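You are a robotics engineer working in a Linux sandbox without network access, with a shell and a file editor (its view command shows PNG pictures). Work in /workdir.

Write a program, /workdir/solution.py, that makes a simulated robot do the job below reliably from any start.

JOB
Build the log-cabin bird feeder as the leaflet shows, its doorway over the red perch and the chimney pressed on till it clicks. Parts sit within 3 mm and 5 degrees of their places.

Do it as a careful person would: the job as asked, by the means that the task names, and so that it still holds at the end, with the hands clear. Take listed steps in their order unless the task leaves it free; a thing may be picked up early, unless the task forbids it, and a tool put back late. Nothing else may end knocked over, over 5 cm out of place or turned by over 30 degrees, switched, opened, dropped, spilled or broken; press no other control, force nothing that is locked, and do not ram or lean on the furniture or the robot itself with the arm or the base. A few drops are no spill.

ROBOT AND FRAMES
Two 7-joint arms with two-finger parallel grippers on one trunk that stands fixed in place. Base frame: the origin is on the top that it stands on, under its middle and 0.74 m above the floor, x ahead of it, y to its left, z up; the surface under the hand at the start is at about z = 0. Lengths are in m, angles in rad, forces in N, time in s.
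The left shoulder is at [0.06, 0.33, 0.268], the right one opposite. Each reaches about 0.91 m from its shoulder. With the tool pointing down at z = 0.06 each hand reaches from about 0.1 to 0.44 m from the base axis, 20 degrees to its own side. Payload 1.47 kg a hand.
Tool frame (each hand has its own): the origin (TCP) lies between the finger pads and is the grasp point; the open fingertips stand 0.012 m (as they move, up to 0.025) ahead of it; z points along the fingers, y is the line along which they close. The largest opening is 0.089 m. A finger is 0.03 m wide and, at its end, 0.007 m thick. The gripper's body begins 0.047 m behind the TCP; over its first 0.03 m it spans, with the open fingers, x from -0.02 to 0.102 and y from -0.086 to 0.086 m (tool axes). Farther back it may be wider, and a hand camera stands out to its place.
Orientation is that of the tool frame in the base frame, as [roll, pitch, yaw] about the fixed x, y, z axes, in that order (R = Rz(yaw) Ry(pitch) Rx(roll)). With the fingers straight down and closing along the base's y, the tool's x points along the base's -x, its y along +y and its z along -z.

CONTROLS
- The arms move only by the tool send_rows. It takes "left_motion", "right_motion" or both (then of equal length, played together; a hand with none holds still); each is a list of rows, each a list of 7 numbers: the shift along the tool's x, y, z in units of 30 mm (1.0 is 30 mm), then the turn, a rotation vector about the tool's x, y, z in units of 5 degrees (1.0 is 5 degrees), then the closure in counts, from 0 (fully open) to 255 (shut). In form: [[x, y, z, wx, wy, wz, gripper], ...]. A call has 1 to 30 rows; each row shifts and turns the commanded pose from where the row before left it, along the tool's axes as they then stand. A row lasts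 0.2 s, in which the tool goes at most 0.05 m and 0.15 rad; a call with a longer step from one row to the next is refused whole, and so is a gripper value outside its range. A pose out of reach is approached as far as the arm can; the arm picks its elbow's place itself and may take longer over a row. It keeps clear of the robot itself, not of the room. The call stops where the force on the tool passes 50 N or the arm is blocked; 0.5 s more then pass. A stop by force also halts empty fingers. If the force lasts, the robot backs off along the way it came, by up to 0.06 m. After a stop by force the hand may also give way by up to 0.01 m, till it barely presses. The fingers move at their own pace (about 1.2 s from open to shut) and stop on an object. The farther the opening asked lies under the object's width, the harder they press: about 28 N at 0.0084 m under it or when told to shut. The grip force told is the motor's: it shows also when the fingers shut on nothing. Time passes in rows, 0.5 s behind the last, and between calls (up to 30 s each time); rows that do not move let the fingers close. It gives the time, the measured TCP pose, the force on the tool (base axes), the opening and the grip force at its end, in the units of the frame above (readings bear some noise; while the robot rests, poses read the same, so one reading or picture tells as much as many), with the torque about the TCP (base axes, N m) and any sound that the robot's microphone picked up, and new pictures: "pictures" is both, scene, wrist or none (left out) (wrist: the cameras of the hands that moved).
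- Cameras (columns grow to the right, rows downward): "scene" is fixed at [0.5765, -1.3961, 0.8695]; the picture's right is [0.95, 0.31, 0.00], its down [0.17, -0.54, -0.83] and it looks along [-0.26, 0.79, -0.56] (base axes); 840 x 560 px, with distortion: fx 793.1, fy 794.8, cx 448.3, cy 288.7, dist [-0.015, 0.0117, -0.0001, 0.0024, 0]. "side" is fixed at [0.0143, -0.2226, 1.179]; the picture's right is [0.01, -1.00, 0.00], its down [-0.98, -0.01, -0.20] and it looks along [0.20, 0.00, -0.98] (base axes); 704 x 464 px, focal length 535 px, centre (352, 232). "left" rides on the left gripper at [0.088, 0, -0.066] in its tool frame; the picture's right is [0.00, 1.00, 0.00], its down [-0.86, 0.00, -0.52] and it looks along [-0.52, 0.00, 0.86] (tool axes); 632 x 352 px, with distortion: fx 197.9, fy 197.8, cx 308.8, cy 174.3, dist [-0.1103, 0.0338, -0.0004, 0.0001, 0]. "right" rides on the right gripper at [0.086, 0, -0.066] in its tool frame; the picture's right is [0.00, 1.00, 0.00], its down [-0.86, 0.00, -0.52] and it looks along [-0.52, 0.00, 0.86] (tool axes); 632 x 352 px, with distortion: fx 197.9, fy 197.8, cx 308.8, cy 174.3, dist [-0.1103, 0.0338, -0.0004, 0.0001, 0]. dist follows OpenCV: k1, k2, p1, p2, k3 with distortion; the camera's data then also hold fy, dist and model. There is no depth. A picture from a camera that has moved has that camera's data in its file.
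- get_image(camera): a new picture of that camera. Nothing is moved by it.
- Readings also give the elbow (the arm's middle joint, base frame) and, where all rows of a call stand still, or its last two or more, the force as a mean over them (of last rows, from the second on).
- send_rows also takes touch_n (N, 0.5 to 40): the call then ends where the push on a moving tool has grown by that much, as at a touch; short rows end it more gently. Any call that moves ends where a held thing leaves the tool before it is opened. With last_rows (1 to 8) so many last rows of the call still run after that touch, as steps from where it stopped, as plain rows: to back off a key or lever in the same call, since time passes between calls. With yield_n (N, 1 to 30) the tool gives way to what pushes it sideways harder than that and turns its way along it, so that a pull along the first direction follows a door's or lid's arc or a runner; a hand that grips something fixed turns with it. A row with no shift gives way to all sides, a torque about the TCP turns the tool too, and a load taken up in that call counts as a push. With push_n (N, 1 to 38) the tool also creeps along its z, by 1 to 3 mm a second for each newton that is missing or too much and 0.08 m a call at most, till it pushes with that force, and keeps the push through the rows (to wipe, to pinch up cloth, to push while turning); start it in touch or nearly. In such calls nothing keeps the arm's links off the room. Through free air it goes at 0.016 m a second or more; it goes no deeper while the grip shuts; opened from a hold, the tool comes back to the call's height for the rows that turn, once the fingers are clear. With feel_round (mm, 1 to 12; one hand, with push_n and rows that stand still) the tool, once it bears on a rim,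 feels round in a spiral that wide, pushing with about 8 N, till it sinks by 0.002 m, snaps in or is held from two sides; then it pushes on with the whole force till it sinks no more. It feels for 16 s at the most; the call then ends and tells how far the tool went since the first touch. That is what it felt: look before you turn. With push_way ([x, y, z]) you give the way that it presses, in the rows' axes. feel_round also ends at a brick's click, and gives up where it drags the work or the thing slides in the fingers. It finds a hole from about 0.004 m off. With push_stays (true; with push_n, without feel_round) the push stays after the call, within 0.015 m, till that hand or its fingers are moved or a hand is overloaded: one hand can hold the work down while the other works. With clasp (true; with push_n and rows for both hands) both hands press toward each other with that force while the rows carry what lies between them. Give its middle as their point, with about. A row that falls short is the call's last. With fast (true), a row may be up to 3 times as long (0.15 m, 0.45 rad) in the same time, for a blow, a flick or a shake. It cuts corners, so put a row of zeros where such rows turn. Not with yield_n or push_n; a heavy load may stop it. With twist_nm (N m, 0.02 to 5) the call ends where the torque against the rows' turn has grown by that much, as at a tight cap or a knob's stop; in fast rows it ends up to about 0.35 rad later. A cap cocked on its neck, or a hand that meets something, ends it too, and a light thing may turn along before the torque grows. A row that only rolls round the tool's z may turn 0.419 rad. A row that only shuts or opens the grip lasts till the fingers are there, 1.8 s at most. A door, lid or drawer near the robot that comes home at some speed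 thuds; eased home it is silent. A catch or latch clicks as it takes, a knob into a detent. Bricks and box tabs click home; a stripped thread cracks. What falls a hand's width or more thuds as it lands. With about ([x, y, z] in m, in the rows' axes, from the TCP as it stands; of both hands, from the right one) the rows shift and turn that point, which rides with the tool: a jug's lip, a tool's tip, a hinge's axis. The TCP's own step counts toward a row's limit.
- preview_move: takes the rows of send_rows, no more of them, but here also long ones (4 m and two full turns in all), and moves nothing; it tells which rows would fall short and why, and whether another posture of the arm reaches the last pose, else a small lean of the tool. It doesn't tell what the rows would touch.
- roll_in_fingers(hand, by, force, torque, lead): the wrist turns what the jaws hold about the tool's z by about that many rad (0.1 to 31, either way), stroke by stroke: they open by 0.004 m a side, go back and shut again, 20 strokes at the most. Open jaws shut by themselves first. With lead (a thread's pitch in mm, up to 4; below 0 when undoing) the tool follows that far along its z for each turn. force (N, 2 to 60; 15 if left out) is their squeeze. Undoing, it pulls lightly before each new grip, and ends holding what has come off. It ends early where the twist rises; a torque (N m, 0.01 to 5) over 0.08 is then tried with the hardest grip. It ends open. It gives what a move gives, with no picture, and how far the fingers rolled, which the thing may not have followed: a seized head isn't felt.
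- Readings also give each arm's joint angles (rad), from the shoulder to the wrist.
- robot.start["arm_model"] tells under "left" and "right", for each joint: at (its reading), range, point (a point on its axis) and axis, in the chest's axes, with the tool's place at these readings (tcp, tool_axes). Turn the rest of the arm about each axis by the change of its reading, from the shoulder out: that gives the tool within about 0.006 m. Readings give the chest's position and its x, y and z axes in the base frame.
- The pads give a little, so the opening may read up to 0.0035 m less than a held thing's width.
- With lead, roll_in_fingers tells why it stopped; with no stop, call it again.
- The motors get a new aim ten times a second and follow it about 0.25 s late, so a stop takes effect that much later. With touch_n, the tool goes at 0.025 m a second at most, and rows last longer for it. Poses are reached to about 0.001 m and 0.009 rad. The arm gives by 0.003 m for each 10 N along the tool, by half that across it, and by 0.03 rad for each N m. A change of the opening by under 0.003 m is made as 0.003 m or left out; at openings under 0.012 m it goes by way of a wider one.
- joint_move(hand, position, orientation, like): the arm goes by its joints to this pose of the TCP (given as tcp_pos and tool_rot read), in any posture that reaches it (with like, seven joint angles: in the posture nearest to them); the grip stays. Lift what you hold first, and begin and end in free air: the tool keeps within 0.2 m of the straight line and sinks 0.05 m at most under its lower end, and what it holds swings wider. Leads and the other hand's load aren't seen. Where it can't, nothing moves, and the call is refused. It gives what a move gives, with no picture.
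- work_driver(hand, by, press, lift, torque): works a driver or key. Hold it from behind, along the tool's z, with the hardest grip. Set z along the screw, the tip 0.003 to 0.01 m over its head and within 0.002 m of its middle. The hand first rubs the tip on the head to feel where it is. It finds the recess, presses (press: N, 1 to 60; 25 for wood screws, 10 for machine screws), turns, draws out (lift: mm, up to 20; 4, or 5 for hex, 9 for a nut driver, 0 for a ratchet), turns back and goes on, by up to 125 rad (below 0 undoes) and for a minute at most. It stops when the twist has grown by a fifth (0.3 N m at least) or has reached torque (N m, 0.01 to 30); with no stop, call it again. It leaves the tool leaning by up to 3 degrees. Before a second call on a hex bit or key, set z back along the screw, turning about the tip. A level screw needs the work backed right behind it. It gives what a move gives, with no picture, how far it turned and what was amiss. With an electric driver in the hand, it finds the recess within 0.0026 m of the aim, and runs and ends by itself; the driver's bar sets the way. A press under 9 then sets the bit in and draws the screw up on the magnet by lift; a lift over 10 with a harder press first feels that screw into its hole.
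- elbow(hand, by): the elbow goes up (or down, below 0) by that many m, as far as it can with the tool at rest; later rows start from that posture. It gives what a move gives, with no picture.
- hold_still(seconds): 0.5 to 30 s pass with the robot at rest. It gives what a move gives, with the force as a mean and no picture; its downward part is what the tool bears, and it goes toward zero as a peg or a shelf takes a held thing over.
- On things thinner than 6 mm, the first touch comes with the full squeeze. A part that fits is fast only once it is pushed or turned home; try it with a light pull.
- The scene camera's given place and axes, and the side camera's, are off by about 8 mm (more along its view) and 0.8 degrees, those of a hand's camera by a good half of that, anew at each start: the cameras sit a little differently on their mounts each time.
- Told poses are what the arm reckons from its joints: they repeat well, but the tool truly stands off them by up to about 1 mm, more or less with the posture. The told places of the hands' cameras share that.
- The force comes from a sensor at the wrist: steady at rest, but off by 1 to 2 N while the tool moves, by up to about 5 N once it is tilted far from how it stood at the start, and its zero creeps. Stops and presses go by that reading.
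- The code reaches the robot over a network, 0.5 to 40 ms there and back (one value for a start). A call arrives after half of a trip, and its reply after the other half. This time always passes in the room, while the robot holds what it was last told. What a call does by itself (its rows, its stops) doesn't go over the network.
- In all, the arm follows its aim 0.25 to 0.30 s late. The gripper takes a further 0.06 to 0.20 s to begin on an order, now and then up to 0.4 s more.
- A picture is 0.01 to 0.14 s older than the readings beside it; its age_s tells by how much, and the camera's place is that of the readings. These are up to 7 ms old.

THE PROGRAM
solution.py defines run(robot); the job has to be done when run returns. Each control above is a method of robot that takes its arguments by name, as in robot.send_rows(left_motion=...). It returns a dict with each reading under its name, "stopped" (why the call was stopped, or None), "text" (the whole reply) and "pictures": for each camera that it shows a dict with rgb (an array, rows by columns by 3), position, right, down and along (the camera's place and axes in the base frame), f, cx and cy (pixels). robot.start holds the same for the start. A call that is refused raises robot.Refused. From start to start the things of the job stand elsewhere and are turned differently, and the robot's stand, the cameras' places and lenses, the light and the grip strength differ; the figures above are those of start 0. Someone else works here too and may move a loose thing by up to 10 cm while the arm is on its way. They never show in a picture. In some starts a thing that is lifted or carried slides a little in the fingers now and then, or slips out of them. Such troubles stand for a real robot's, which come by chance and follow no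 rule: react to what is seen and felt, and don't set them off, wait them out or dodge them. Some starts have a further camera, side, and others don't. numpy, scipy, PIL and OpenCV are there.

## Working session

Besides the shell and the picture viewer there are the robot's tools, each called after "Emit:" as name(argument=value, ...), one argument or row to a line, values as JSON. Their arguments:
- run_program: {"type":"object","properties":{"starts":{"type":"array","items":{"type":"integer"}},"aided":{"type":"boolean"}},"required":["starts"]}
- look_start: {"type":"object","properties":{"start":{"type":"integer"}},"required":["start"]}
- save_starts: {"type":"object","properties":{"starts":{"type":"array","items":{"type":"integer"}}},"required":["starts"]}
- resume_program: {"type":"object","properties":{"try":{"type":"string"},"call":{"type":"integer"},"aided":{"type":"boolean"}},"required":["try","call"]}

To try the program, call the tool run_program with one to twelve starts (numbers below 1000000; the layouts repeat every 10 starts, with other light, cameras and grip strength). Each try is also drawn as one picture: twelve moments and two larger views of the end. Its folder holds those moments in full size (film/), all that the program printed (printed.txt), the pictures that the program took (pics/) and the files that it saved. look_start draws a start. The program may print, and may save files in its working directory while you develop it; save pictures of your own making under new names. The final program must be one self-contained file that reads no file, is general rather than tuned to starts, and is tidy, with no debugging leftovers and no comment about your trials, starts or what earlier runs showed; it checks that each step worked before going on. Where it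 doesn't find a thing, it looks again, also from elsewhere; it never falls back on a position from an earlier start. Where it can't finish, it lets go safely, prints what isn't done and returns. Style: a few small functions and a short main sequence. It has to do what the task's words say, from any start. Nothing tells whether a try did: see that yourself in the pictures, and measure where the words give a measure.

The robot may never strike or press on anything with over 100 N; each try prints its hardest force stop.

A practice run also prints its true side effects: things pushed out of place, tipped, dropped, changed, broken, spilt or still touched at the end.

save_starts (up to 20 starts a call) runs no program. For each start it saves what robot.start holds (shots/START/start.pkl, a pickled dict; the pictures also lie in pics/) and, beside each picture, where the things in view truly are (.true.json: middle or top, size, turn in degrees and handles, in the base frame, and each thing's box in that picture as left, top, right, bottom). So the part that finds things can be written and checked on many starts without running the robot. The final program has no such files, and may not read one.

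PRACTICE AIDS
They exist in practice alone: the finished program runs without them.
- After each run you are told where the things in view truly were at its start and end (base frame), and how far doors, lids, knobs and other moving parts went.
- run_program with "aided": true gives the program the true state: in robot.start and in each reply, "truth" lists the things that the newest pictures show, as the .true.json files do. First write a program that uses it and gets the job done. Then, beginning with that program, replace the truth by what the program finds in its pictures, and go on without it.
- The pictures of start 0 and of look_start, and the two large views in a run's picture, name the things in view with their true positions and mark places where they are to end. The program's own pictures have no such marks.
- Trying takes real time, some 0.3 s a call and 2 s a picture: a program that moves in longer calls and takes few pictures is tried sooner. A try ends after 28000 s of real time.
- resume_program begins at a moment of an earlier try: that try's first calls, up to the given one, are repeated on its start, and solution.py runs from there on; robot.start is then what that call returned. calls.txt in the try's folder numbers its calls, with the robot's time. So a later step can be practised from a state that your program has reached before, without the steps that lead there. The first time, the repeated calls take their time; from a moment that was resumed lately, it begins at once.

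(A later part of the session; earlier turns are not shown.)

```bash
cd /workdir; cat dev/parts.py
```

```text
from vis import *  # DEV


# ---------------------------------------------------------------- the kit
# A part's frame lies under its middle, with x along its length.
# The floor's frame lies on the table between the pegs, with x away from the perch.

PLATE_TOP, COURSE, PEG_TOP = 0.016, 0.02, 0.135
PEG_X, PEG_Y = 0.05, 0.07
GABLE_APEX, RIDGE_TOP, STUD_TOP, CHIMNEY_TOP = 0.0698, 0.0796, 0.0943, 0.04


@dataclass(eq=False)
class Kind:
    name: str
    shape: Shape
    patches: list            # (points, tint, weight): where it shows which colours from above, and where it must not
    period: float            # the turn about the upright after which it looks the same; 0 if round
    tints: tuple = ()        # all its colours
    width: float = 0.0       # between the fingers
    grasps: tuple = ()       # of the standing part: (shift along it, height of the TCP, tilt), the best first
    core: float = 0.0        # the height in it at which it is pinched when it doesn't stand
    flips: bool = False      # whether it is the same upside down

    def tipped(self, pose):
        """The angle by which it is off upright in a pose."""
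        return np.arccos(np.clip(abs(pose[2, 2]) if self.flips else pose[2, 2], -1, 1))


@dataclass(eq=False)
class Part:
    kind: Kind
    pose: np.ndarray

    @property
    def points(self):
        return apply(self.pose, self.kind.shape.points)

    @property
    def place(self):
        return self.pose[:2, 3]

    @property
    def stands(self):
        """Whether it stands upright on the table."""
        return self.kind.tipped(self.pose) < 0.15 and abs(self.pose[2, 3]) < 0.003

    def distance(self, points):
        return self.kind.shape.distance(apply(inv(self.pose), points))

    def overlaps(self, other):
        return other.distance(np.vstack([self.points, apply(self.pose, (0, 0, self.kind.core))])).min() < -0.003


def spread(limit, count):
    return np.linspace(-limit, limit, count)


def disc(x, radius, z):
    return round_body(x, 0, (radius, z - 0.0002), (radius, z + 0.0002))


def rim(radius, z):
    return round_body(0, 0, (radius, z))


def any_tilt(height):
    return tuple((0, height, tilt) for tilt in (0, -0.25, 0.25, -0.5, 0.5))


def log_kind(name, half, hole, tint, grasps):
    section = [(side * y, z) for side in (-1, 1) for y, z in ((0.0072, 0), (0.012, 0.005), (0.012, 0.015), (0.0072, COURSE))]
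    shape = Shape(prism(section, (-half, half)), *(disc(x, 0.0045, z) for x in (-hole, hole) for z in (0, COURSE)))
    top = box([*spread(hole - 0.012, 8), -half + 0.005, half - 0.005], (-0.005, 0.005), [COURSE])
    sides = box(spread(half, 6), (-0.02, 0.02), [0.01])
    ends = box((-half - 0.01, half + 0.01), spread(0.005, 3), [0.01])
    patches = [(top, tint, 1), (np.vstack([sides, ends]), tint, -1)]
    return Kind(name, shape, patches, np.pi, (tint,), 0.024, grasps, core=0.01, flips=True)


def block_kind():
    shape = Shape(round_body(0, 0, (0.0134, 0), (0.0134, COURSE)), disc(0, 0.0049, 0), disc(0, 0.0049, COURSE))
    patches = [(rim(0.01, COURSE), "red", 1), (rim(0.027, 0.01), "red", -1)]
    return Kind("door block", shape, patches, 0, ("red",), 0.027, any_tilt(0.034), core=0.01, flips=True)


def cup_kind():
    shape = Shape(round_body(0, 0, (0.0245, 0), (0.0238, 0.04)))
    patches = [(np.vstack([rim(0.008, 0.04), rim(0.019, 0.04)]), "seeds", 1), (rim(0.034, 0.04), "seeds", -0.7)]
    return Kind("seed cup", shape, patches, 0, ("grey",), 0.05, any_tilt(0.034), core=0.02)


def chimney_kind():
    top = CHIMNEY_TOP
    shape = Shape(round_body(0, 0, (0.0138, 0), (0.0138, 0.0343)), round_body(0, 0, (0.0171, 0.0343), (0.0171, top)),
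                  disc(0, 0.0098, top))
    patches = [(rim(0.0135, top), "white", 1), (rim(0.003, top), "white", -0.7), (rim(0.03, 0.03), "white", -0.7)]
    return Kind("chimney", shape, patches, 0, ("red", "brown", "white"), 0.033, any_tilt(0.038), core=0.02)


def gable_kind():
    outline = ((-0.0744, 0), (0.0744, 0), (-0.0744, 0.0206), (0.0744, 0.0206), (0, GABLE_APEX))
    shape = Shape(np.array([(x, y, z) for x, z in outline for y in (-0.0098, 0.0098)]))
    top = np.array([(x, y, GABLE_APEX - 0.003 - 0.65 * abs(x)) for x in spread(0.069, 9) for y in (-0.006, 0.006)])
    foot = box(spread(0.069, 5), (-0.006, 0.006), [0.003])
    ends = box((-0.088, 0.088), spread(0.006, 3), [0.015])
    patches = [(np.vstack([top, foot]), "red", 1), (ends, "red", -0.5)]
    return Kind("gable", shape, patches, np.pi, ("red",), 0.02, ((0, 0.066, 0),), core=0.045)


def roof_kind():
    length = (-0.1045, 0.1045)
    panels = [prism([(side * 0.0918, 0.0075), (side * 0.0875, 0), (0, 0.068), (0, 0.06)], length) for side in (-1, 1)]
    shape = Shape(*panels, box(length, (-0.0154, 0.0154), (0.055, RIDGE_TOP)), round_body(0, 0, (0.004, RIDGE_TOP), (0.004, STUD_TOP)))
    tiles = np.array([(x, y, 0.068 - 0.66 * abs(y)) for x in spread(0.095, 5) for y in (-0.08, -0.045, 0.045, 0.08)])
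    ridge = box(spread(0.098, 8), (-0.008, 0.008), [RIDGE_TOP])
    patches = [(tiles, "green", 0.6), (ridge, "brown", 0.4), (ridge, "green", -0.5)]
    return Kind("roof", shape, patches, np.pi, ("green", "brown"), 0.032, ((0, 0.089, 0),), core=0.071)


def floor_kind():
    pegs = [round_body(x, y, (0.0041, 0.0145), (0.0041, 0.1255), (0.0024, 0.1344))
            for x in (-PEG_X, PEG_X) for y in (-PEG_Y, PEG_Y)]
    shape = Shape(box((-0.1, 0.074), (-0.1092, 0.1092), (0, 0.0143)), box((-0.0992, -0.0896), (-0.1097, 0.1097), (0.0143, 0.0251)),
                  *pegs, round_body(0, 0, (0.0314, 0.0143), (0.0314, 0.0207)), disc(0, 0.027, 0.0207), spacing=0.006)
    plate = box((-0.075, -0.04, 0.04, 0.068), spread(0.103, 5), [PLATE_TOP])
    perch = box([-0.095], spread(0.103, 9), [0.025])
    return Kind("floor", shape, [(plate, "beige", 0.5), (perch, "red", 0.5)], 2 * np.pi)


FLOOR, BLOCK, CUP, CHIMNEY, GABLE, ROOF = floor_kind(), block_kind(), cup_kind(), chimney_kind(), gable_kind(), roof_kind()
LONG_LOG = log_kind("long log", 0.095, PEG_Y, "orange", ((0.038, 0.03, 0.2), (0, 0.028, 0), (0.03, 0.033, -0.4)))
SHORT_LOG = log_kind("short log", 0.075, PEG_X, "brown",
                     ((0, 0.028, 0), (0.005, 0.031, -0.2), (0.01, 0.033, -0.4), (0.04, 0.033, -0.4)))
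LOOSE_KINDS = (CUP, LONG_LOG, SHORT_LOG, BLOCK, GABLE, ROOF, CHIMNEY)


def turned_alike(kind, pose):
    """The poses in which a part stands just the same."""
    return [pose @ flat(0, 0, 0, yaw) for yaw in np.arange(0, 2 * np.pi - 0.01, kind.period or np.pi / 8)]


# ---------------------------------------------------------------- finding parts that stand on the table

def sliding(shift, turn):
    """Spreads for a fit that keeps a thing level."""
    return shift, shift, 0, 0, 0, turn


def colour_scores(view, kind, places):
    """How well the picture's colours suit the part standing at each place (x, y, yaw)."""
    x, y, yaw = np.asarray(places).T[..., None]
    total = 0
    for points, tint, weight in kind.patches:
        u, v, z = points.T
        world = np.stack([x + u * np.cos(yaw) - v * np.sin(yaw), y + u * np.sin(yaw) + v * np.cos(yaw), z + 0 * x], -1)
        total = total + weight * view.likeness(tint, world).mean(1)
    return total


def colour_score(view, part):
    return colour_scores(view, part.kind, [(*part.place, yaw_of(part.pose))])[0]


def candidates(view, kind, middle, radius):
    """The places within a radius where the colours suit the part, the best first."""
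    points, tint, _ = kind.patches[0]
    large = kind in (FLOOR, ROOF)
    steps = np.arange(-radius, radius, 0.008 if large else 0.004)
    spots = box(middle[0] + steps, middle[1] + steps, [0])
    spots = spots[(spots[:, 0] > -0.03) & (spots[:, 0] < 0.7) & (spots[:, 1] > -0.9) & (spots[:, 1] < 0.42)]
    probe = rim(norm(points[:, :2], axis=1).min(), points[:, 2].max())
    spots = spots[view.likeness(tint, spots[:, None] + probe[::2]).mean(1) > 0.25]
    places = box(np.arange(len(spots)), [0], np.arange(0, kind.period + 1e-3, 0.07)).reshape(-1, 3)
    places[:, :2] = spots[places[:, 0].astype(int), :2]
    scores = np.concatenate([colour_scores(view, kind, chunk) for chunk in np.array_split(places, len(places) // 20000 + 1)])
    while len(scores) and scores.max() > 0.5:
        best = places[scores.argmax()]
        yield flat(best[0], best[1], 0, best[2])
        scores[norm(places[:, :2] - best[:2], axis=1) < (0.1 if large else 0.018)] = 0


def best_apart(rated):
    """Of (rating, part) pairs, the parts that overlap no better one, the best first."""
    kept = []
    for _, part in sorted(rated, key=lambda entry: -entry[0]):
        if not any(part.overlaps(other) for other in kept):
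            kept.append(part)
    return kept


def find(view, kinds, middle=None, radius=0.36):
    """The parts of those kinds that stand on the table and are in full view."""
    rated = []
    for kind in kinds:
        for guess in islice(candidates(view, kind, view.pose[:2, 3] if middle is None else middle, radius), 12):
            part = Part(kind, fit([view], kind.shape, guess, sliding(0.01, 0.1 * bool(kind.period))))
            share, colour = support([view], kind.shape, part.pose)[0], colour_score(view, part)
            LOGS.append((kind.name, part.pose, share, colour))  # DEV
            if share > (0.35 if kind is CUP else 0.5) and colour > 0.5 and view.shows(part.points).mean() > 0.75:
                rated.append((share + colour, part))
    return best_apart(rated)


def is_gone(view, part):
    near = norm(part.place - view.pose[:2, 3]) < 0.2
    return near and part.stands and view.shows(part.points).mean() > 0.75 and colour_score(view, part) < 0.35


# ---------------------------------------------------------------- finding parts that have fallen

VOXEL, VOXELS = 0.005, (80, 80, 50)


def colour_volume(views, kind, known, corner):
    """How well each voxel suits the part's colours, in the views that show it; known parts count against."""
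    spots = corner + VOXEL * np.indices(VOXELS).reshape(3, -1).T
    likes = np.array([np.max([view.likeness(tint, spots) for tint in kind.tints], axis=0) for view in views])
    hopeful = np.flatnonzero(likes.sum(0) > 1.2)
    shown = np.array([view.shows(spots[hopeful]) for view in views])
    volume = np.zeros(len(spots))
    volume[hopeful] = ((likes[:, hopeful] * shown).sum(0) / (shown.sum(0) + 0.3)) ** 2
    for part in known:
        volume[hopeful[part.distance(spots[hopeful]) < 0.002]] = -0.5
    return gaussian_filter(volume.reshape(VOXELS), 0.5)


def fallen_guesses(views, kind, known, middle, count=3000):
    """Poses, turned any way, in which the part best fills the voxels of its colour; the best first."""
    def filled(places, turns):
        points = places[:, None] + body @ turns.inv().as_matrix()
        return map_coordinates(volume, np.moveaxis(points - corner, -1, 0) / VOXEL, order=1, cval=-0.5).mean(1), points

    corner, centre = np.append(middle - VOXEL * VOXELS[0] / 2, 0), kind.shape.points.mean(0)
    volume, random = colour_volume(views, kind, known, corner), np.random.default_rng(0)
    body = random.permutation(kind.shape.points - 0.002 * (kind.shape.face_a + kind.shape.face_b) - centre)[:60]
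    odds = volume.ravel().clip(0.001) ** 3
    places = corner + VOXEL * np.transpose(np.unravel_index(random.choice(odds.size, count, p=odds / odds.sum()), VOXELS))
    turns = random.normal(size=(count, 4))
    scores = np.full(count, -1.0)
    for size in np.geomspace(1, 0.05, 70):
        new_places = places + size * random.normal(0, 0.015, (count, 3))
        new_turns = Rotation.from_rotvec(size * random.normal(0, 0.4, (count, 3))) * Rotation.from_quat(turns)
        new_scores, _ = filled(new_places, new_turns)
        better = new_scores > scores
        places[better], turns[better], scores[better] = new_places[better], new_turns.as_quat()[better], new_scores[better]
    _, points = filled(places, Rotation.from_quat(turns))
    while scores.max() > 0.25:
        best = scores.argmax()
        LOGS.append(scores[best])  # DEV
        yield frame(places[best], Rotation.from_quat(turns[best]).as_rotvec()) @ frame(-centre)
        scores[norm(points - points[best], axis=2).max(1) < 0.012] = 0


def top_score(views, part):
    """How well the part's top has its colour, in the views that show it."""
    points, tint, _ = part.kind.patches[0]
    likes = [0.5]
    for view in views:
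        hidden = part.kind.shape.hides(apply(inv(part.pose), view.pose[:3, 3]), points + (0, 0, 0.004), 0)
        world = apply(part.pose, points)
        likes.extend(view.likeness(tint, world)[view.shows(world) & ~hidden])
    return np.mean(likes)


def find_fallen(views, kind, known, middle):
    """The parts of a kind, other than known ones, that lie around a place in any way."""
    rated = []
    for guess in islice(fallen_guesses(views, kind, known, middle), 40):
        pose = fit(views, kind.shape, guess, (0.005,) * 3 + (0.3,) * 3, axes=guess @ flat(0, 0, kind.core))
        part = Part(kind, pose @ frame((0, 0, COURSE), (np.pi, 0, 0)) if kind.flips and pose[2, 2] < 0 else pose)
        share, count = support(views, kind.shape, pose)
        LOGS.append((part, share, count, top_score(views, part)))  # DEV
        if share > 0.5 and count > 40 and part.points[:, 2].min() > -0.004 and not any(part.overlaps(other) for other in known):
            rated.append((share + 0.2 * top_score(views, part), part))
    return best_apart(rated)
LOGS = []  # DEV
def TRACE(*a): pass  # DEV LOGS
def SABOTAGE(*a): pass  # DEV LOGS
```

```bash
cd /workdir; cat dev/arm.py; cat dev/trace.py; cat dev/build.py
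```

```text
from parts import *  # DEV


# ---------------------------------------------------------------- the arms

OPEN = 0.0888
SHOULDERS = {"left": (0.06, 0.33), "right": (0.06, -0.33)}


class Trouble(Exception):
    """Something that keeps the job from being finished."""


class Dropped(Exception):
    """The load has left the fingers."""


def tool(x, y, z, heading, tilt=0.0, lean=0.0):
    """A tool pose with the fingers down and the camera side toward heading, raised by tilt."""
    return frame((x, y, z), Rotation.from_euler("ZYX", (heading, -tilt, np.pi + lean)).as_rotvec())


def raised(pose, by):
    return flat(0, 0, by) @ pose


def wrapped(angle):
    return (angle + np.pi) % (2 * np.pi) - np.pi


def fingertip(gap):
    """How far the fingertips stand ahead of the TCP."""
    return 0.055 * np.cos(np.arcsin((gap / 2 - 0.009) / 0.055)) - 0.03


def gripper(gap):
    """The fingers, their links and the body, as solids in the tool's frame."""
    inner, tip = gap / 2, fingertip(gap)
    finger = ((inner, tip), (inner + 0.007, tip), (inner + 0.013, tip - 0.013), (inner + 0.013, tip - 0.04), (inner, tip - 0.04))
    links = ((inner, tip - 0.04), (inner + 0.016, tip - 0.035), (inner + 0.049, tip - 0.062), (0.05, -0.075), (0.014, -0.055))
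    jaws = [prism([(side * y, z) for y, z in section], (-0.016, 0.016)) for section in (finger, links) for side in (-1, 1)]
    return *jaws, np.vstack([box((-0.024, 0.024), (-0.04, 0.04), [-0.047]), box((-0.033, 0.033), (-0.05, 0.05), (-0.09, -0.2))])


@lru_cache
def hiding_hand(millimetres):
    """What the hand's own camera can't see through, at that opening."""
    return Shape(*gripper(millimetres / 1000), spacing=1)


@lru_cache
def whole_hand(millimetres):
    """The hand with its camera and wrist, at that opening."""
    side = ((0.073, -0.074), (0.102, -0.06), (0.11, -0.08), (0.085, -0.09))
    camera = np.array([(x, y, z) for x, z in side for y in (-0.022, 0.022)])
    plug, wrist = box((-0.051, -0.03), (-0.016, 0.016), (-0.113, -0.079)), box((-0.05, 0.05), (-0.05, 0.05), (-0.3, -0.16))
    return Shape(*gripper(millimetres / 1000), camera, plug, wrist, spacing=0.006)


def hand(gap):
    return whole_hand(round(1000 * min(gap, OPEN)))


class Arm:
    def __init__(self, robot, side):
        self.robot, self.side, self.reply = robot, side, robot.start
        self.shoulder = np.array(SHOULDERS[side])
        self.aim, self.closure, self.mount = self.pose, 0, np.eye(4)
        self.heard_snap = False
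        self.load, self.width = None, 0.0  # the part in the hand, posed in the tool's frame, and its width there

    def read(self, name):
        return self.reply[f"{self.side}_{name}"]

    @property
    def pose(self):
        return frame(self.read("tcp_pos"), Rotation.from_euler("xyz", self.read("tool_rot")).as_rotvec())

    @property
    def gap(self):
        return self.read("finger_gap")

    def angles(self, pose):
        """The arguments of tool() for a pose, with the heading that winds the wrist least."""
        outward = np.arctan2(*(pose[:2, 3] - self.shoulder)[::-1])
        heading = outward + wrapped(yaw_of(pose) - outward)
        return np.array([*pose[:3, 3], heading, np.arcsin(pose[2, 0]), np.arctan2(-pose[2, 1], -pose[2, 2])])

    def between(self, start, end, step):
        """Poses at most a step apart along the straight way, the last one at its end."""
        a, b = self.angles(start), self.angles(end)
        count = int(max(norm((b - a)[:3]), np.abs(b - a)[3:].sum() / 3) / step) + 1
        return [tool(*values) for values in np.linspace(a, b, count + 1)[1:]]

    def rows(self, poses, step):
        way = [self.aim]
        for pose in poses:
            way += self.between(way[-1], pose, step)
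        moves = [inv(a) @ b for a, b in zip(way, way[1:])]
        return [[*map(float, move[:3, 3] / 0.03), *map(float, turn_of(move) / np.radians(5)), self.closure] for move in moves]

    def send(self, rows, **options):
        SABOTAGE(self, rows, options)  # DEV
        self.reply = self.robot.send_rows(**{f"{self.side}_motion": rows}, **options)
        self.heard_snap |= bool(re.search("heard:.*(snap|click)", self.reply["text"]))
        TRACE("send", self, len(rows), options)  # DEV
        if self.load and (self.gap < self.width - 0.006 or "left the tool" in (self.reply["stopped"] or "")):
            self.aim, self.load = self.pose, None
            raise Dropped

    def move(self, *poses, step=0.04, **options):
        """Goes through the poses; tells whether it got to the last one."""
        rows = self.rows(poses, step)
        for first in range(0, len(rows), 30):
            self.send(rows[first:first + 30], **options)
            if self.reply["stopped"]:
                self.aim = self.pose
                return False
        off = inv(poses[-1]) @ self.pose
        TRACE("off", self, off)  # DEV
        arrived = norm(off[:3, 3]) < 0.004 and norm(turn_of(off)) < 0.04
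        self.aim = poses[-1] @ frame(0.4 * off[:3, 3], 0.4 * turn_of(off)) if arrived else self.pose
        return arrived

    def creep(self, pose, force=4):
        """Goes gently up or down to a pose; tells how far above it a touch ended that."""
        if not self.move(pose, step=0.005, touch_n=force):
            self.aim = raised(pose, self.pose[2, 3] - pose[2, 3])
        return self.pose[2, 3] - pose[2, 3]

    def reaches(self, *poses):
        wrist = norm(apply(poses[-1], (0, 0, -0.247))[:2] - self.shoulder)
        winding = wrapped(yaw_of(poses[-1]) - np.arctan2(*(poses[-1][:2, 3] - self.shoulder)[::-1]))
        rows = self.rows(poses, 0.2)
        if wrist < 0.19 or abs(winding) > 2.8 or len(rows) > 30:
            return False
        verdict = self.robot.preview_move(**{f"{self.side}_motion": rows})["text"]
        TRACE("preview", self.angles(poses[-1]).round(3), verdict)  # DEV
        return "fall short" not in verdict

    def set_gap(self, gap):
        self.load = None
        self.closure = int(round(255 * (1 - min(gap, OPEN) / OPEN)))
        self.send([[0] * 6 + [self.closure]])

    def look(self, parts=()):
        """A picture from the hand's camera, in which the hand and these parts may hide things."""
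        picture = self.robot.get_image(camera=self.side)["pictures"][self.side]
        blockers = [(hiding_hand(round(1000 * self.gap)), self.pose, 0.003)]
        TRACE("look", self, parts)  # DEV
        return View(picture, self.mount, blockers + [(part.kind.shape, part.pose, 0.002) for part in parts])


import pickle as _pickle, time as _time, traceback as _tb
_EVENTS, _LINES, _N = [], [], [0]
def _mm(pose):
    return f"{np.round(pose[:3,3]*1000,1).tolist()} {np.round(np.degrees(turn_of(pose)),1).tolist()}"
def _pp(p):
    return f"{p.kind.name}({p.pose[0,3]*1000:.0f},{p.pose[1,3]*1000:.0f},{p.pose[2,3]*1000:.0f},{np.degrees(yaw_of(p.pose)):.0f})"
def _fmt(a):
    if isinstance(a, np.ndarray) and a.shape == (4, 4): return _mm(a)
    if isinstance(a, Part): return _pp(a)
    if isinstance(a, Kind): return a.name
    if isinstance(a, Arm): return a.side
    if isinstance(a, (list, tuple)): return "[" + " ".join(_fmt(x) for x in a) + "]"
    if isinstance(a, (float, np.floating)): return f"{a:.4f}"
    return str(a)
def TRACE(tag, *a):
    if tag == "send":
        arm, n, opt = a; r = arm.reply
        snd = [l for l in r["text"].splitlines() if not l.startswith(("left", "right", "time", "chest", "stopped"))]
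        _LINES.append(f"  {r['time']:.1f} {arm.side[0]} n{n} {opt or ''} p{np.round(arm.angles(arm.pose),4).tolist()} F{arm.read('wrist_force')} T{arm.read('torque')} gap {arm.gap} {arm.read('grasp_force')} {(r['stopped'] or '').replace('the force on the tool changed by as much as was asked; the commanded pose now lies on the row','TOUCH').replace('s line, as far along as the tool got','')} {snd or ''}")
        _EVENTS.append(("text", r["text"], [k for k in r]))
    elif tag == "preview":
        if "short" in a[1]: _LINES.append(f"  preview {a[0].tolist()} {a[1][20:200]}")
    elif tag == "off":
        _LINES[-1] += " off " + _mm(a[1])
    elif tag == "look":
        arm = a[0]
        _EVENTS.append(("look", dict(side=arm.side, pose=arm.pose, gap=arm.gap, mount=arm.mount, n=_N[0], parts=[(p.kind.name, p.pose) for p in a[1]])))
        _LINES.append(f"  look#{_N[0]} {arm.side}"); _N[0] += 1
    elif tag == "mount":
        _LINES.append(f"mount {a[0].side} {_mm(a[0].mount)} floor {_mm(a[1])} {_fmt(a[2])}")
        _EVENTS.append(("mount", a[0].side, a[0].mount, a[1]))
    elif tag == "search":
        b = a[3]
        _LINES.append(f" search {a[0].name} {np.round(a[1],3).tolist()} views {a[2]}")
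        _EVENTS.append(("search", _N[0], a[0].name, a[1], a[2], [(p.kind.name, p.pose) for p in b.building + b.loose]))
    elif tag == "seen":
        _LINES.append(f"  seen {_fmt(a[0])} n={len(a[1])}")
    else:
        _LINES.append(("" if tag == "step" else " ") + tag + " " + " ".join(_fmt(x) for x in a))
        _EVENTS.append((tag, _N[0] - 1, [x.name if isinstance(x, Kind) else (x.kind.name, x.pose) if isinstance(x, Part) else x for x in a if not isinstance(x, (Arm, list))]))
_SAB = dict(p=0.0, kinds=None, most=3)
_STATE = dict(rng=None, load=None, left=None, count=0, done=set())
def SABOTAGE(arm, rows, options):
    st = _STATE
    if not arm.load or not _SAB["p"]: return
    if st["rng"] is None:
        st["rng"] = np.random.default_rng(int(abs(arm.robot.start["pictures"]["scene"]["rgb"].astype(int).sum())))
    if st["load"] is not arm.load:
        st["load"], st["left"] = arm.load, None
        key = sum(e[0] == "check" for e in _EVENTS)
        if key not in st["done"] and st["count"] < _SAB["most"] and (not _SAB["kinds"] or arm.load.kind.name in _SAB["kinds"]) and st["rng"].random() < _SAB["p"]:
            st["left"] = int(st["rng"].integers(1, 22))
        st["done"].add(key)
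    if st["left"] is None: return
    if st["left"] >= len(rows):
        st["left"] -= len(rows); return
    k, st["left"] = st["left"], None
    st["count"] += 1
    sent = [r[:6] + [r[6] if i < k else int(255 * (1 - (arm.width + 0.02) / OPEN))] for i, r in enumerate(rows[:k + 2])]
    arm.reply = arm.robot.send_rows(**{f"{arm.side}_motion": sent})
    TRACE("send", arm, len(sent), "SABOTAGE")
    arm.aim, arm.load = arm.pose, None
    raise Dropped
_run = run
def run(robot):
    t = _time.process_time()
    try:
        _run(robot)
    except Exception:
        _LINES.append(_tb.format_exc()); print(_tb.format_exc()[-200:])
    open("log.txt", "w").write("\n".join(_LINES) + "\n")
    _pickle.dump(_EVENTS, open("events.pkl", "wb"))
    print("cpu", round(_time.process_time() - t), "looks", _N[0])
import sys,re
dev='final' not in sys.argv
out=[]
for f in ('vis','parts','arm','job'):
    for line in open(f'/workdir/dev/{f}.py'):
        if '# DEV' in line and (not dev or ' import *' in line or 'LOGS' in line): continue
        out.append(line)
s=''.join(out)
if dev: s+=open('/workdir/dev/trace.py').read()+''.join(f'_SAB.update({a})\n' for a in sys.argv[1:])
open('/workdir/solution.py','w').write(s)
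compile(s,'solution.py','exec'); print(len(s.splitlines()),'lines', 'dev' if dev else 'final')
```

```bash
cd /workdir; sed -n 1,330p dev/job.py
```

```text
from arm import *  # DEV


# ---------------------------------------------------------------- the bench

PARKED = {"left": tool(0.3, 0.2, 0.28, -np.pi / 2), "right": tool(0.2, -0.65, 0.28, -np.pi / 2)}
ROBOT_BODY = Shape(round_body(0, 0, (0.047, 0), (0.047, 0.07)), box((-0.1, 0.07), (-0.03, 0.03), (0.06, 0.11)),
                   *(round_body(x, y, (0.065, 0), (0.065, 0.3)) for x, y in SHOULDERS.values()), spacing=0.02)
CELLS = box(np.arange(-0.2, 0.8, 0.01), np.arange(-1.0, 0.6, 0.01), [0])
HANDY_HEADING = -0.4
GRASP_ROOM, RELEASE_ROOM = 0.012, 0.008


def clearance(shape, pose, others):
    """About how near a shape comes to the others, each a (shape, pose); below zero where they meet."""
    nearest = 0.1
    for other, place in others:
        if norm(place[:2, 3] - pose[:2, 3]) < 0.4 or other is ROBOT_BODY:
            between = inv(place) @ pose
            nearest = min(nearest, other.distance(apply(between, shape.points)).min(),
                          shape.distance(apply(inv(between), other.points)).min())
    return nearest


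class Bench:
    """The arms, and what is known about the things on the table."""

    def __init__(self, robot):
        self.arms = {side: Arm(robot, side) for side in SHOULDERS}
        self.floor, self.loose, self.seated = None, [], []  # seated parts are posed in the floor's frame
        self.lost = None                                    # where a part was last, if it has to be found again
        self.clear = np.zeros(len(CELLS), bool)             # the cells seen to be table, with at most known parts on it

    @property
    def building(self):
        if self.floor is None:
            return []
        return [Part(FLOOR, self.floor)] + [Part(part.kind, self.floor @ part.pose) for part in self.seated]

    def empty(self, seats):
        return [seat for seat in seats if not any(part.pose is seat for part in self.seated)]

    def spare(self, kind):
        return [part for part in self.loose if part.kind is kind]

    def obstacles(self):
        return [(ROBOT_BODY, np.eye(4))] + [(part.kind.shape, part.pose) for part in self.loose + self.building]

    def unknown(self, points):
        """The share of the points that lie over or next to anything but table and known parts."""
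        blocked = binary_dilation(~self.clear.reshape(100, 160), iterations=2)
        row, column = np.rint((points - CELLS[0])[:, :2] / 0.01).astype(int).T
        return blocked[row.clip(0, 99), column.clip(0, 159)].sum() / max(len(points), 1)

    def awkwardness(self, pose, gap):
        """How poorly a pose suits the hand: for want of room there and on the way up, or for its heading."""
        points = apply(pose, hand(gap).points)
        if points[:, 2].min() < 0:
            return np.inf
        room = min(clearance(hand(gap), raised(pose, by), self.obstacles()) for by in (0, 0.02))
        if room < -0.002:
            return np.inf
        unknown = self.unknown(points[points[:, 2] < 0.14])
        return 100 * max(0, 0.005 - room) + 3 * unknown + 0.05 * abs(wrapped(yaw_of(pose) - HANDY_HEADING))

    def above(self, arm, pose, room=0.02):
        """The pose over this one in which the hand and its load pass over everything."""
        top = max([PEG_TOP] + [part.points[:, 2].max() for part in self.building + self.loose])
        points = np.vstack([hand(arm.gap).points, arm.load.points]) if arm.load else hand(0.03).points
        return raised(pose, max(0, top + room - apply(pose, points)[:, 2].min()))

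    def way(self, arm, pose):
        """Poses that lead up, over everything and wide of the robot's body, and down to a pose."""
        start, end = self.above(arm, arm.aim), self.above(arm, pose)
        across = [self.above(arm, step) for step in arm.between(start, end, 0.075)]
        for step, post in product(across, (*SHOULDERS.values(), (0, 0))):
            keep = min(0.26, *(norm(last[:2, 3] - post) + norm(last[:2, 3] - step[:2, 3]) / 2 for last in (start, end)))
            step[:2, 3] = post + (step[:2, 3] - post) * max(1, keep / norm(step[:2, 3] - post))
        return [start, *across, pose]

    def travel(self, arm, pose):
        return arm.move(*self.way(arm, pose))

    def easiest(self, arm, options):
        """Of options that begin with a cost and a tool pose, the cheapest in reach."""
        usable = sorted((option for option in options if option[0] < np.inf), key=lambda option: option[0])
        return next((option for option in usable if arm.reaches(*self.way(arm, option[1]))), None)

    def park(self, but=None):
        for side, arm in self.arms.items():
            if side != but and norm(arm.pose[:3, 3] - PARKED[side][:3, 3]) > 0.01:
                self.travel(arm, PARKED[side])

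    def use(self, side):
        self.park(but=side)
        return self.arms[side]

    def note(self, view, kinds=LOOSE_KINDS, middle=None, radius=0.36):
        """Brings the list of loose parts up to date with a view."""
        fixed = self.building + [part for part in self.loose if not part.stands]
        seen = [part for part in find(view, kinds, middle, radius) if not any(part.overlaps(other) for other in fixed)]
        self.loose = seen + [old for old in self.loose if not is_gone(view, old) and not any(old.overlaps(new) for new in seen)]
        self.clear |= view.likeness("table", CELLS) > 0.7
        for part in seen + self.building[:1]:
            self.clear |= part.distance(CELLS + (0, 0, 0.01)) < 0.04
        TRACE("seen", seen, self.loose)  # DEV


# ---------------------------------------------------------------- looking

LOOKOUTS = {
    "left": [tool(x, y, 0.28, -np.pi / 2, 0.3) for x, y in ((0.27, 0.2), (0.27, 0.05), (0.3, -0.15), (0.38, 0.25), (0.2, -0.05))],
    "right": [tool(x, y, 0.28, -np.pi / 2, 0.2) for x, y in ((0.29, -0.62), (0.29, -0.47), (0.3, -0.25), (0.15, -0.65), (0.4, -0.68))],
}
ROUND_THE_FLOOR = [tool(x, y, 0.19, heading, tilt) for x, y, heading, tilt in (
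    (-0.04, -0.035, -np.pi / 2, 0.2), (0.05, -0.035, -np.pi / 2, 0.2), (0, -0.07, 0, 0), (0, 0.07, 0, 0), (0, 0.02, 1.27, 0.1))]
SEARCH_SPOTS = box((0.17, 0.42), np.arange(-0.75, 0.3, 0.25), [0])[:, :2]


def find_floor(bench):
    arm = bench.use("left")
    for lookout in LOOKOUTS["left"][2:] + LOOKOUTS["left"][:2]:
        bench.travel(arm, lookout)
        view = arm.look()
        for guess in islice(candidates(view, FLOOR, view.pose[:2, 3], 0.36), 4):
            pose = fit([view], FLOOR.shape, guess, sliding(0.01, 0.1), sweep=4)
            TRACE("first", pose, support([view], FLOOR.shape, pose))  # DEV
            if support([view], FLOOR.shape, pose)[0] > 0.3:
                bench.floor = pose
                return
    raise Trouble("the feeder's floor was not found")


def calibrate(bench, arm):
    """Measures the floor's pose and the hand camera's mount from views all round."""
    for _ in range(2):
        views = []
        for pose in ROUND_THE_FLOOR:
            bench.travel(arm, flat(*bench.floor[:2, 3]) @ pose)
            views.append(arm.look())
        arm.mount, bench.floor = fit_mount(views, FLOOR.shape, bench.floor)
        TRACE("mount", arm, bench.floor, support(views, FLOOR.shape, bench.floor))  # DEV
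        if support(views, FLOOR.shape, bench.floor)[0] > 0.55:
            return
    raise Trouble("the feeder's floor could not be measured")


def survey(bench, arm, needs):
    """Looks over the arm's side of the table till it knows of as many parts of each kind as it needs."""
    for count, lookout in enumerate(LOOKOUTS[arm.side]):
        bench.travel(arm, lookout)
        bench.note(arm.look(bench.building))
        if count and all(len(bench.spare(kind)) >= needs.count(kind) for kind in needs):
            return


def measure_building(bench, views):
    """Follows the building, which stands loose and may have been shifted."""
    solids = [apply(part.pose, solid) for part in bench.seated for solid in part.kind.shape.solids]
    shape = Shape(*FLOOR.shape.solids, *solids, spacing=0.006)
    if support(views, shape, bench.floor)[1] < 100:
        return
    shifts = sorted(box(spread(0.09, 7), spread(0.09, 7), (-0.2, 0, 0.2)), key=lambda shift: norm(shift * (1, 1, 0.1)))
    for x, y, yaw in shifts:
        guess = bench.floor @ flat(x, y, 0, yaw)
        fits = fit(views, shape, guess, sliding(0.003, 0.02)), fit(views, shape, guess, sliding(0.02, 0.2), sweep=14)
        shares = [support(views, shape, pose)[0] + bonus for pose, bonus in zip(fits, (0.03, 0))]
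        TRACE("floor", inv(bench.floor) @ fits[np.argmax(shares)], (max(shares), np.argmax(shares)))  # DEV
        if max(shares) > 0.5:
            bench.floor = fits[np.argmax(shares)]
            return
    raise Trouble("the building can't be made out any more")


def measure_load(arm, view):
    """Measures how the load lies in the fingers, where it may have slid."""
    shape, guess = arm.load.kind.shape, arm.pose @ arm.load.pose
    still = fit([view], shape, guess, (0.001, 0.001, 0.0003, 0.005, 0.01, 0.01), sweep=0, axes=arm.pose)
    slid = fit([view], shape, guess, (0.006, 0.001, 0.005, 0.02, 0.08, 0.02), sweep=10, axes=arm.pose)
    TRACE("wide", arm.load.kind, inv(guess) @ slid, support([view], shape, slid))  # DEV
    TRACE("hold", arm.load.kind, inv(guess) @ still, support([view], shape, still), still)  # DEV
    pose = slid if support([view], shape, slid)[0] > support([view], shape, still)[0] + 0.15 else still
    if pose is slid: TRACE("SLID")  # DEV
    arm.load.pose = inv(arm.pose) @ pose
    view.blockers.append((shape, pose, 0.002))


def sits(bench, part, seat):
    """Whether a part, as seen, is in a seat."""
    place = bench.floor @ seat
    askew = abs(np.sin(yaw_of(part.pose) - yaw_of(place))) if part.kind.period else 0
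    return norm(part.pose[:3, 3] - place[:3, 3]) < 0.004 and part.kind.tipped(part.pose) < 0.15 and askew < 0.06


def look_around(bench, arm, middle):
    """Views of a place from the sides that the arm can get to."""
    outward, views = np.arctan2(*(middle - arm.shoulder)[::-1]), []
    for heading in outward + np.array((-2.3, -0.8, 0.8, 2.3)):
        poses = [flat(*middle, 0, heading) @ tool(shift, 0, 0.25, 0, tilt) for shift, tilt in ((0.05, 0), (0, 0.2), (0.1, -0.2))]
        pose = bench.easiest(arm, [(0, bench.above(arm, pose, 0.03)) for pose in poses])
        if pose and bench.travel(arm, pose[1]):
            views.append(arm.look())
    return views


def search(bench, arm, kind, seats):
    """Finds a part again however it lies: first around where it was last, then all over the table."""
    for middle in (bench.lost, *sorted(SEARCH_SPOTS, key=lambda spot: norm(spot - bench.lost))):
        views = look_around(bench, arm, middle)
        if len(views) < 2:
            continue
        if norm(middle - bench.floor[:2, 3]) < 0.25:
            measure_building(bench, views)
        for view in views:
            view.blockers += [(part.kind.shape, part.pose, 0.001) for part in bench.building]
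            bench.note(view, [other for other in LOOSE_KINDS if other is not kind], middle, 0.2)
        for view in views:
            view.blockers += [(part.kind.shape, part.pose, 0.001) for part in bench.loose]
        TRACE("search", kind, middle, len(views), bench)  # DEV
        found = find_fallen(views, kind, bench.building + bench.loose, middle)
        for part in found:
            TRACE("found", kind, part.pose, support(views, kind.shape, part.pose))  # DEV
            seat = next((seat for seat in bench.empty(seats) if sits(bench, part, seat)), None)
            if seat is None:
                bench.loose.append(part)
            else:
                bench.seated.append(Part(kind, seat))
        if found:
            break
    bench.lost = None
    if bench.empty(seats) and not bench.spare(kind):
        raise Trouble(f"no {kind.name} was found")


# ---------------------------------------------------------------- picking up

PINCH_TILTS = (0, -0.25, 0.25, -0.45, 0.5, 0.8, 1.1)
ATTITUDES = np.array([tool(0, 0, 0, 0, tilt, lean) for tilt in np.arange(-0.5, 1.11, 0.05) for lean in (0, -0.35, 0.35, -0.65, 0.65)])


def easiest_seat(bench, arm, load, width, seats):
    """The (cost, tool pose, seat, seat turned to suit) that is easiest to get to with a load; None if none is."""
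    poses = [(bench.floor @ turned @ inv(load.pose), seat, turned) for seat in seats for turned in turned_alike(load.kind, seat)]
    return bench.easiest(arm, [(bench.awkwardness(pose, width + RELEASE_ROOM), pose, *rest) for pose, *rest in poses])


def usual_grasp(bench, arm, kind, seats):
    """The (part, tool pose) for taking a standing part; one that also suits a seat, if there is any."""
    fallback = None
    for shift, height, tilt in kind.grasps:
        grasp = tool(shift, 0, height, 0, tilt)
        poses = [(turned @ grasp, part) for part in bench.spare(kind) for turned in turned_alike(kind, part.pose)]
        best = bench.easiest(arm, [(bench.awkwardness(pose, kind.width + GRASP_ROOM) + norm(part.place - bench.floor[:2, 3]), pose, part)
                                   for pose, part in poses])
        if best and easiest_seat(bench, arm, Part(kind, inv(grasp)), kind.width, seats):
            return best[2], best[1]
        fallback = fallback or (best and (best[2], best[1]))
    return fallback


def best_attitude(load, width):
    """The (cost, tool pose over the origin) that sets a load down most nearly upright and with the least fall."""
    points = np.vstack([hand(width + RELEASE_ROOM).points, load.points])
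    heights = -(ATTITUDES[:, 2, :3] @ points.T).min(1)
    cores = ATTITUDES[:, 2, :3] @ apply(load.pose, (0, 0, load.kind.core)) + heights
    costs = [load.kind.tipped(attitude @ load.pose) for attitude in ATTITUDES] + 40 * cores * (load.kind not in (GABLE, ROOF))
    return costs.min(), raised(ATTITUDES[costs.argmin()], heights[costs.argmin()])


def pinches(part):
    """The (tool pose, width) of each way to pinch a part across its length, or across its axis if it is round."""
    kind = part.kind
    axis = part.pose[:3, 0 if kind.period else 2]
    headings = np.arctan2(axis[1], axis[0]) + np.arange(0, 2 * np.pi, np.pi if abs(axis[2]) < 0.9 else np.pi / 8)
    shifts = spread(0.06, 7) if kind in (LONG_LOG, SHORT_LOG) else (0,)
    for shift, heading, tilt, depth in product(shifts, headings, PINCH_TILTS, (0.006, 0.001)):
        pose = tool(*apply(part.pose, (shift, 0, kind.core)), heading, tilt)
        x, y, z = apply(inv(pose), part.points).T
        between = y[(np.abs(x) < 0.016) & (z < depth)]
        width = np.ptp(between)
        if width < OPEN - GRASP_ROOM:
            yield pose @ frame((0.007 * np.sin(tilt), between.min() + width / 2, depth - fingertip(width))), width, \
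                0.2 * abs(tilt) + 2 * abs(shift) - 30 * depth


def grip(bench, arm, part, pose, width):
    """Takes a part with the tool in that pose; tells whether the fingers then hold something of that width."""
    TRACE("grip", part, arm.angles(pose).round(3), width)  # DEV
    bench.travel(arm, bench.above(arm, pose))
    arm.set_gap(width + GRASP_ROOM)
    arm.move(raised(pose, 0.07 if part.stands else 0.1))
    bench.loose.remove(part)
    if arm.creep(pose) < 0.003:
        arm.set_gap(0)
        if abs(arm.gap - width) < (0.0028 if part.stands else 0.008):
            spreads = sliding(0.003, 0.03) if part.stands else (0.003,) * 3 + (0.05,) * 3
            view = arm.look(bench.building)
            seen = fit([view], part.kind.shape, part.pose, spreads)
            TRACE("near", part.kind, inv(part.pose) @ seen, support([view], part.kind.shape, seen), seen)  # DEV
            arm.load, arm.width = Part(part.kind, inv(arm.pose) @ seen), arm.gap
            return True
        arm.set_gap(width + GRASP_ROOM)
    bench.lost = part.place
    return False


def take(bench, arm, kind, seats):
    """Tries to pick up a standing part, after a last look at it; tells whether it is in the hand."""
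    choice = usual_grasp(bench, arm, kind, seats)
    if not choice:
        return rescue(bench, arm, bench.spare(kind)[0], seats)
    part, pose = choice
    TRACE("grasp", part, arm.angles(pose).round(3))  # DEV
    bench.travel(arm, bench.above(arm, pose))
    bench.note(arm.look(bench.building), middle=part.place, radius=0.16)
    for now in bench.spare(kind):
        if norm(now.place - part.place) < 0.008:
            turn = np.arctan(np.tan(yaw_of(now.pose) - yaw_of(part.pose))) if kind.period else 0
            return grip(bench, arm, now, flat(*now.place, 0, turn) @ flat(*-part.place) @ pose, kind.width)
    return False


def rescue(bench, arm, part, seats):
    """Picks up a part that lies awkwardly and stands it up on the table; tells whether it is in the hand instead.

    A gable that lies flat can't be stood up there, so it is kept in the hand for its seat."""
    options = []
    for pose, width, cost in pinches(part):
        load = Part(part.kind, inv(pose) @ part.pose)
        options.append((cost + best_attitude(load, width)[0] + bench.awkwardness(pose, width + GRASP_ROOM), pose, width, load))
```

```bash
cd /workdir; sed -n 330,700p dev/job.py
```

```text
        options.append((cost + best_attitude(load, width)[0] + bench.awkwardness(pose, width + GRASP_ROOM), pose, width, load))
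    direct = part.kind is GABLE and bench.easiest(arm, [
        option for option in options if option[0] < np.inf and option[2] > 0.06 and easiest_seat(bench, arm, option[3], option[2], seats)])
    best = direct or bench.easiest(arm, options)
    if not best:
        raise Trouble(f"the {part.kind.name} lies where it can't be picked up")
    if not grip(bench, arm, part, *best[1:3]):
        return False
    arm.creep(raised(arm.aim, 0.03), 10)
    if not direct:
        set_down(bench, arm)
    return bool(direct)


# ---------------------------------------------------------------- putting down

NUDGES = [(reach * np.cos(way), reach * np.sin(way)) for reach in (0.0012, 0.0022) for way in np.radians((180, 0, 120, 300, 240, 60))]


def sink(arm, goal, forces=(4, 6, 6, 8, 8, 8)):
    """Lowers the load for as long as it keeps going; tells how far above the goal it stays."""
    left = np.inf
    for force in forces:
        before, left = left, arm.creep(raised(goal, -0.004), force) - 0.004
        if left < 0.0015 or before - left < 0.001:
            break
    return left


def work_in(arm, goal):
    """Lowers the load to the goal; tells whether it got there.

    Where it catches, it is tried a little to all sides; where it only drags on the pegs, it is pushed harder."""
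    free = PEG_TOP - 0.01 - (goal @ arm.load.pose)[2, 3] if arm.load.kind is not CUP else 0
    left = sink(arm, goal)
    for nudge in NUDGES:
        if left < max(free, 0.003):
            break
        TRACE("nudge", np.array(nudge), left)  # DEV
        beside = flat(*apply(flat(0, 0, 0, yaw_of(goal)), (*nudge, 0))) @ goal
        arm.move(raised(arm.aim, 0.003), raised(beside, left + 0.003))
        left = sink(arm, beside)
    if 0.003 <= left < free:
        TRACE("firm", left)  # DEV
        left = sink(arm, raised(arm.aim, goal[2, 3] - arm.aim[2, 3]), (12, 14, 16, 16))
    return left < 0.003


def release(bench, arm):
    """Lets go of the load and rises clear of it; a leaning hand first draws back from under it."""
    back = arm.aim @ frame((0, 0, -0.03 * (abs(arm.aim[2, 1]) > 0.2)))
    clear = raised(back, max(0.06, bench.above(arm, back)[2, 3] - back[2, 3]))
    arm.set_gap(arm.width + RELEASE_ROOM)
    arm.move(back, clear)


def put(bench, arm, seats):
    """Brings the load to one of the seats and lets go of it there; gives that seat, or None."""
    arm.move(bench.above(arm, arm.aim))
    choice = easiest_seat(bench, arm, arm.load, arm.width, seats)
    for _ in range(3 if choice else 0):
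        _, _, seat, turned = choice
        if not bench.travel(arm, bench.above(arm, bench.floor @ turned @ inv(arm.load.pose))):
            break
        view = arm.look()
        measure_load(arm, view)
        measure_building(bench, [view])
        goal = bench.floor @ turned @ inv(arm.load.pose)
        arm.move(raised(goal, max(0, bench.above(arm, goal, 0.006)[2, 3] - goal[2, 3])))
        if work_in(arm, goal):
            TRACE("seated", inv(bench.floor @ turned) @ arm.pose @ arm.load.pose)  # DEV
            release(bench, arm)
            return seat
        TRACE("miss", arm.pose[2, 3] - goal[2, 3])  # DEV
    return None


def set_down(bench, arm):
    """Sets the load down as upright as can be, on the nearest free piece of table where it is easy to take again."""
    arm.move(bench.above(arm, arm.aim))
    load, (_, attitude) = arm.load, best_attitude(arm.load, arm.width)
    spots = box(np.arange(0.1, 0.5, 0.02), np.arange(-0.8, 0.3, 0.02), yaw_of(arm.aim) + np.radians(np.arange(-135, 181, 45)))
    outward = norm(spots[:, :2] - arm.shoulder, axis=1)
    spots = spots[(outward > 0.27) & (outward < 0.55)]
    for x, y, heading in sorted(spots, key=lambda spot: norm((spot - (*arm.aim[:2, 3], yaw_of(arm.aim))) * (1, 1, 0.05))):
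        goal = flat(x, y, 0, heading) @ attitude
        part = Part(load.kind, goal @ load.pose)
        if bench.unknown(part.points) == 0 and clearance(load.kind.shape, part.pose, bench.obstacles()) > 0.03 \
                and bench.awkwardness(raised(goal, 0.001), arm.width + RELEASE_ROOM) < 0.3 and arm.reaches(*bench.way(arm, goal)):
            TRACE("setdown", load.kind, part.pose, arm.angles(goal).round(3))  # DEV
            bench.travel(arm, raised(goal, 0.06))
            sink(arm, goal, (3, 4))
            release(bench, arm)
            bench.lost = part.place
            return
    raise Trouble(f"there is no free spot for the {load.kind.name}")


def check_seat(bench, arm, kind, seat):
    """Makes sure by sight that the part has stayed in its seat."""
    view, place = arm.look(bench.building), bench.floor @ seat
    pose = fit([view], kind.shape, place, sliding(0.003, 0.03))
    TRACE("check", kind, inv(place) @ pose, support([view], kind.shape, pose))  # DEV
    if support([view], kind.shape, pose)[0] > 0.4 and sits(bench, Part(kind, pose), seat):
        bench.seated.append(Part(kind, seat))
        del view.blockers[1:]
        measure_building(bench, [view])
    else:
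        bench.lost = place[:2, 3]


def press_chimney(bench, arm):
    """Presses on the chimney with the shut fingertips, ever harder, till it clicks."""
    top = tool(*apply(bench.building[-1].pose, (0, 0, CHIMNEY_TOP + fingertip(0))), HANDY_HEADING)
    bench.travel(arm, raised(top, 0.025))
    arm.set_gap(0)
    arm.creep(raised(top, -0.005), 3)
    for force in (12, 22, 30, 38, 38):
        if not arm.heard_snap:
            arm.send([[0] * 6 + [arm.closure]] * 10, push_n=force)
    arm.aim = arm.pose
    arm.move(raised(top, 0.05))
    if not arm.heard_snap:
        raise Trouble("the chimney did not click")


# ---------------------------------------------------------------- the job

def along_x(course):
    return [flat(0, y, PLATE_TOP + course * COURSE) for y in (PEG_Y, -PEG_Y)]


def along_y(course, *xs):
    return [flat(x, 0, PLATE_TOP + course * COURSE, np.pi / 2) for x in xs]


ROOF_SEAT = 0.126
STEPS = (  # the leaflet's order: the part, the hand for it, and its seats in the floor's frame
    (CUP, "left", [flat(0, 0, PLATE_TOP)]),
    (LONG_LOG, "left", along_y(0, -PEG_X, PEG_X)),
    (SHORT_LOG, "right", along_x(1)),
    (BLOCK, "left", [flat(-PEG_X, 0) @ seat for seat in along_x(2)[::-1]]),
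    (LONG_LOG, "left", along_y(2, PEG_X)),
    (SHORT_LOG, "right", along_x(3)),
    (LONG_LOG, "left", along_y(4, -PEG_X, PEG_X)),
    (GABLE, "right", along_x(5)),
    (ROOF, "right", [flat(0, 0, ROOF_SEAT, np.pi / 2)]),
    (CHIMNEY, "left", [flat(0, 0, ROOF_SEAT + RIDGE_TOP)]),
)


def try_part(bench, arm, kind, seats):
    """Takes one part to a seat or, if it lies awkwardly, a step nearer to that."""
    fallen = [part for part in bench.spare(kind) if not part.stands]
    if rescue(bench, arm, fallen[0], seats) if fallen else take(bench, arm, kind, seats[:1]):
        seat = put(bench, arm, seats if fallen else seats[:1])
        if seat is None:
            set_down(bench, arm)
        else:
            check_seat(bench, arm, kind, seat)


def do_step(bench, arm, kind, seats):
    """Fills the seats of one step of the leaflet."""
    for _ in range(16):
        if bench.lost is None and not bench.spare(kind):
            survey(bench, arm, [kind])
            bench.lost = None if bench.spare(kind) else arm.pose[:2, 3]
        if bench.lost is not None:
            search(bench, arm, kind, seats)
        try:
            if bench.empty(seats):
                TRACE("step", kind, bench.empty(seats)[0])  # DEV
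                try_part(bench, arm, kind, bench.empty(seats))
        except Dropped:
            TRACE("DROPPED")  # DEV
            bench.lost = arm.pose[:2, 3]
            arm.set_gap(arm.width + RELEASE_ROOM)
        if not bench.empty(seats):
            return
    raise Trouble(f"the {kind.name} would not go into its place")


def build(bench):
    find_floor(bench)
    for side in ("left", "right"):
        calibrate(bench, bench.use(side))
        survey(bench, bench.arms[side], [kind for kind, hand_for_it, seats in STEPS for _ in seats if hand_for_it == side])
    for kind, side, seats in STEPS:
        do_step(bench, bench.use(side), kind, seats)
    press_chimney(bench, bench.arms["left"])


def let_go(bench):
    """Puts down whatever is still held: on a free spot or, failing that, gently on what lies below."""
    for arm in bench.arms.values():
        with suppress(Trouble, Dropped):
            if arm.load:
                set_down(bench, arm)
        with suppress(Dropped):
            if arm.load:
                arm.creep(raised(arm.aim, -arm.aim[2, 3]))
                release(bench, arm)


def run(robot):
    bench = Bench(robot)
    try:
        build(bench)
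    except (Trouble, robot.Refused) as trouble:
        missing = [kind.name for kind, _, seats in STEPS for _ in bench.empty(seats)]
        print(f"Not done: {trouble}. Not in place: {', '.join(missing) or 'nothing'}. The chimney is not pressed home.")
        let_go(bench)
    bench.park()
```

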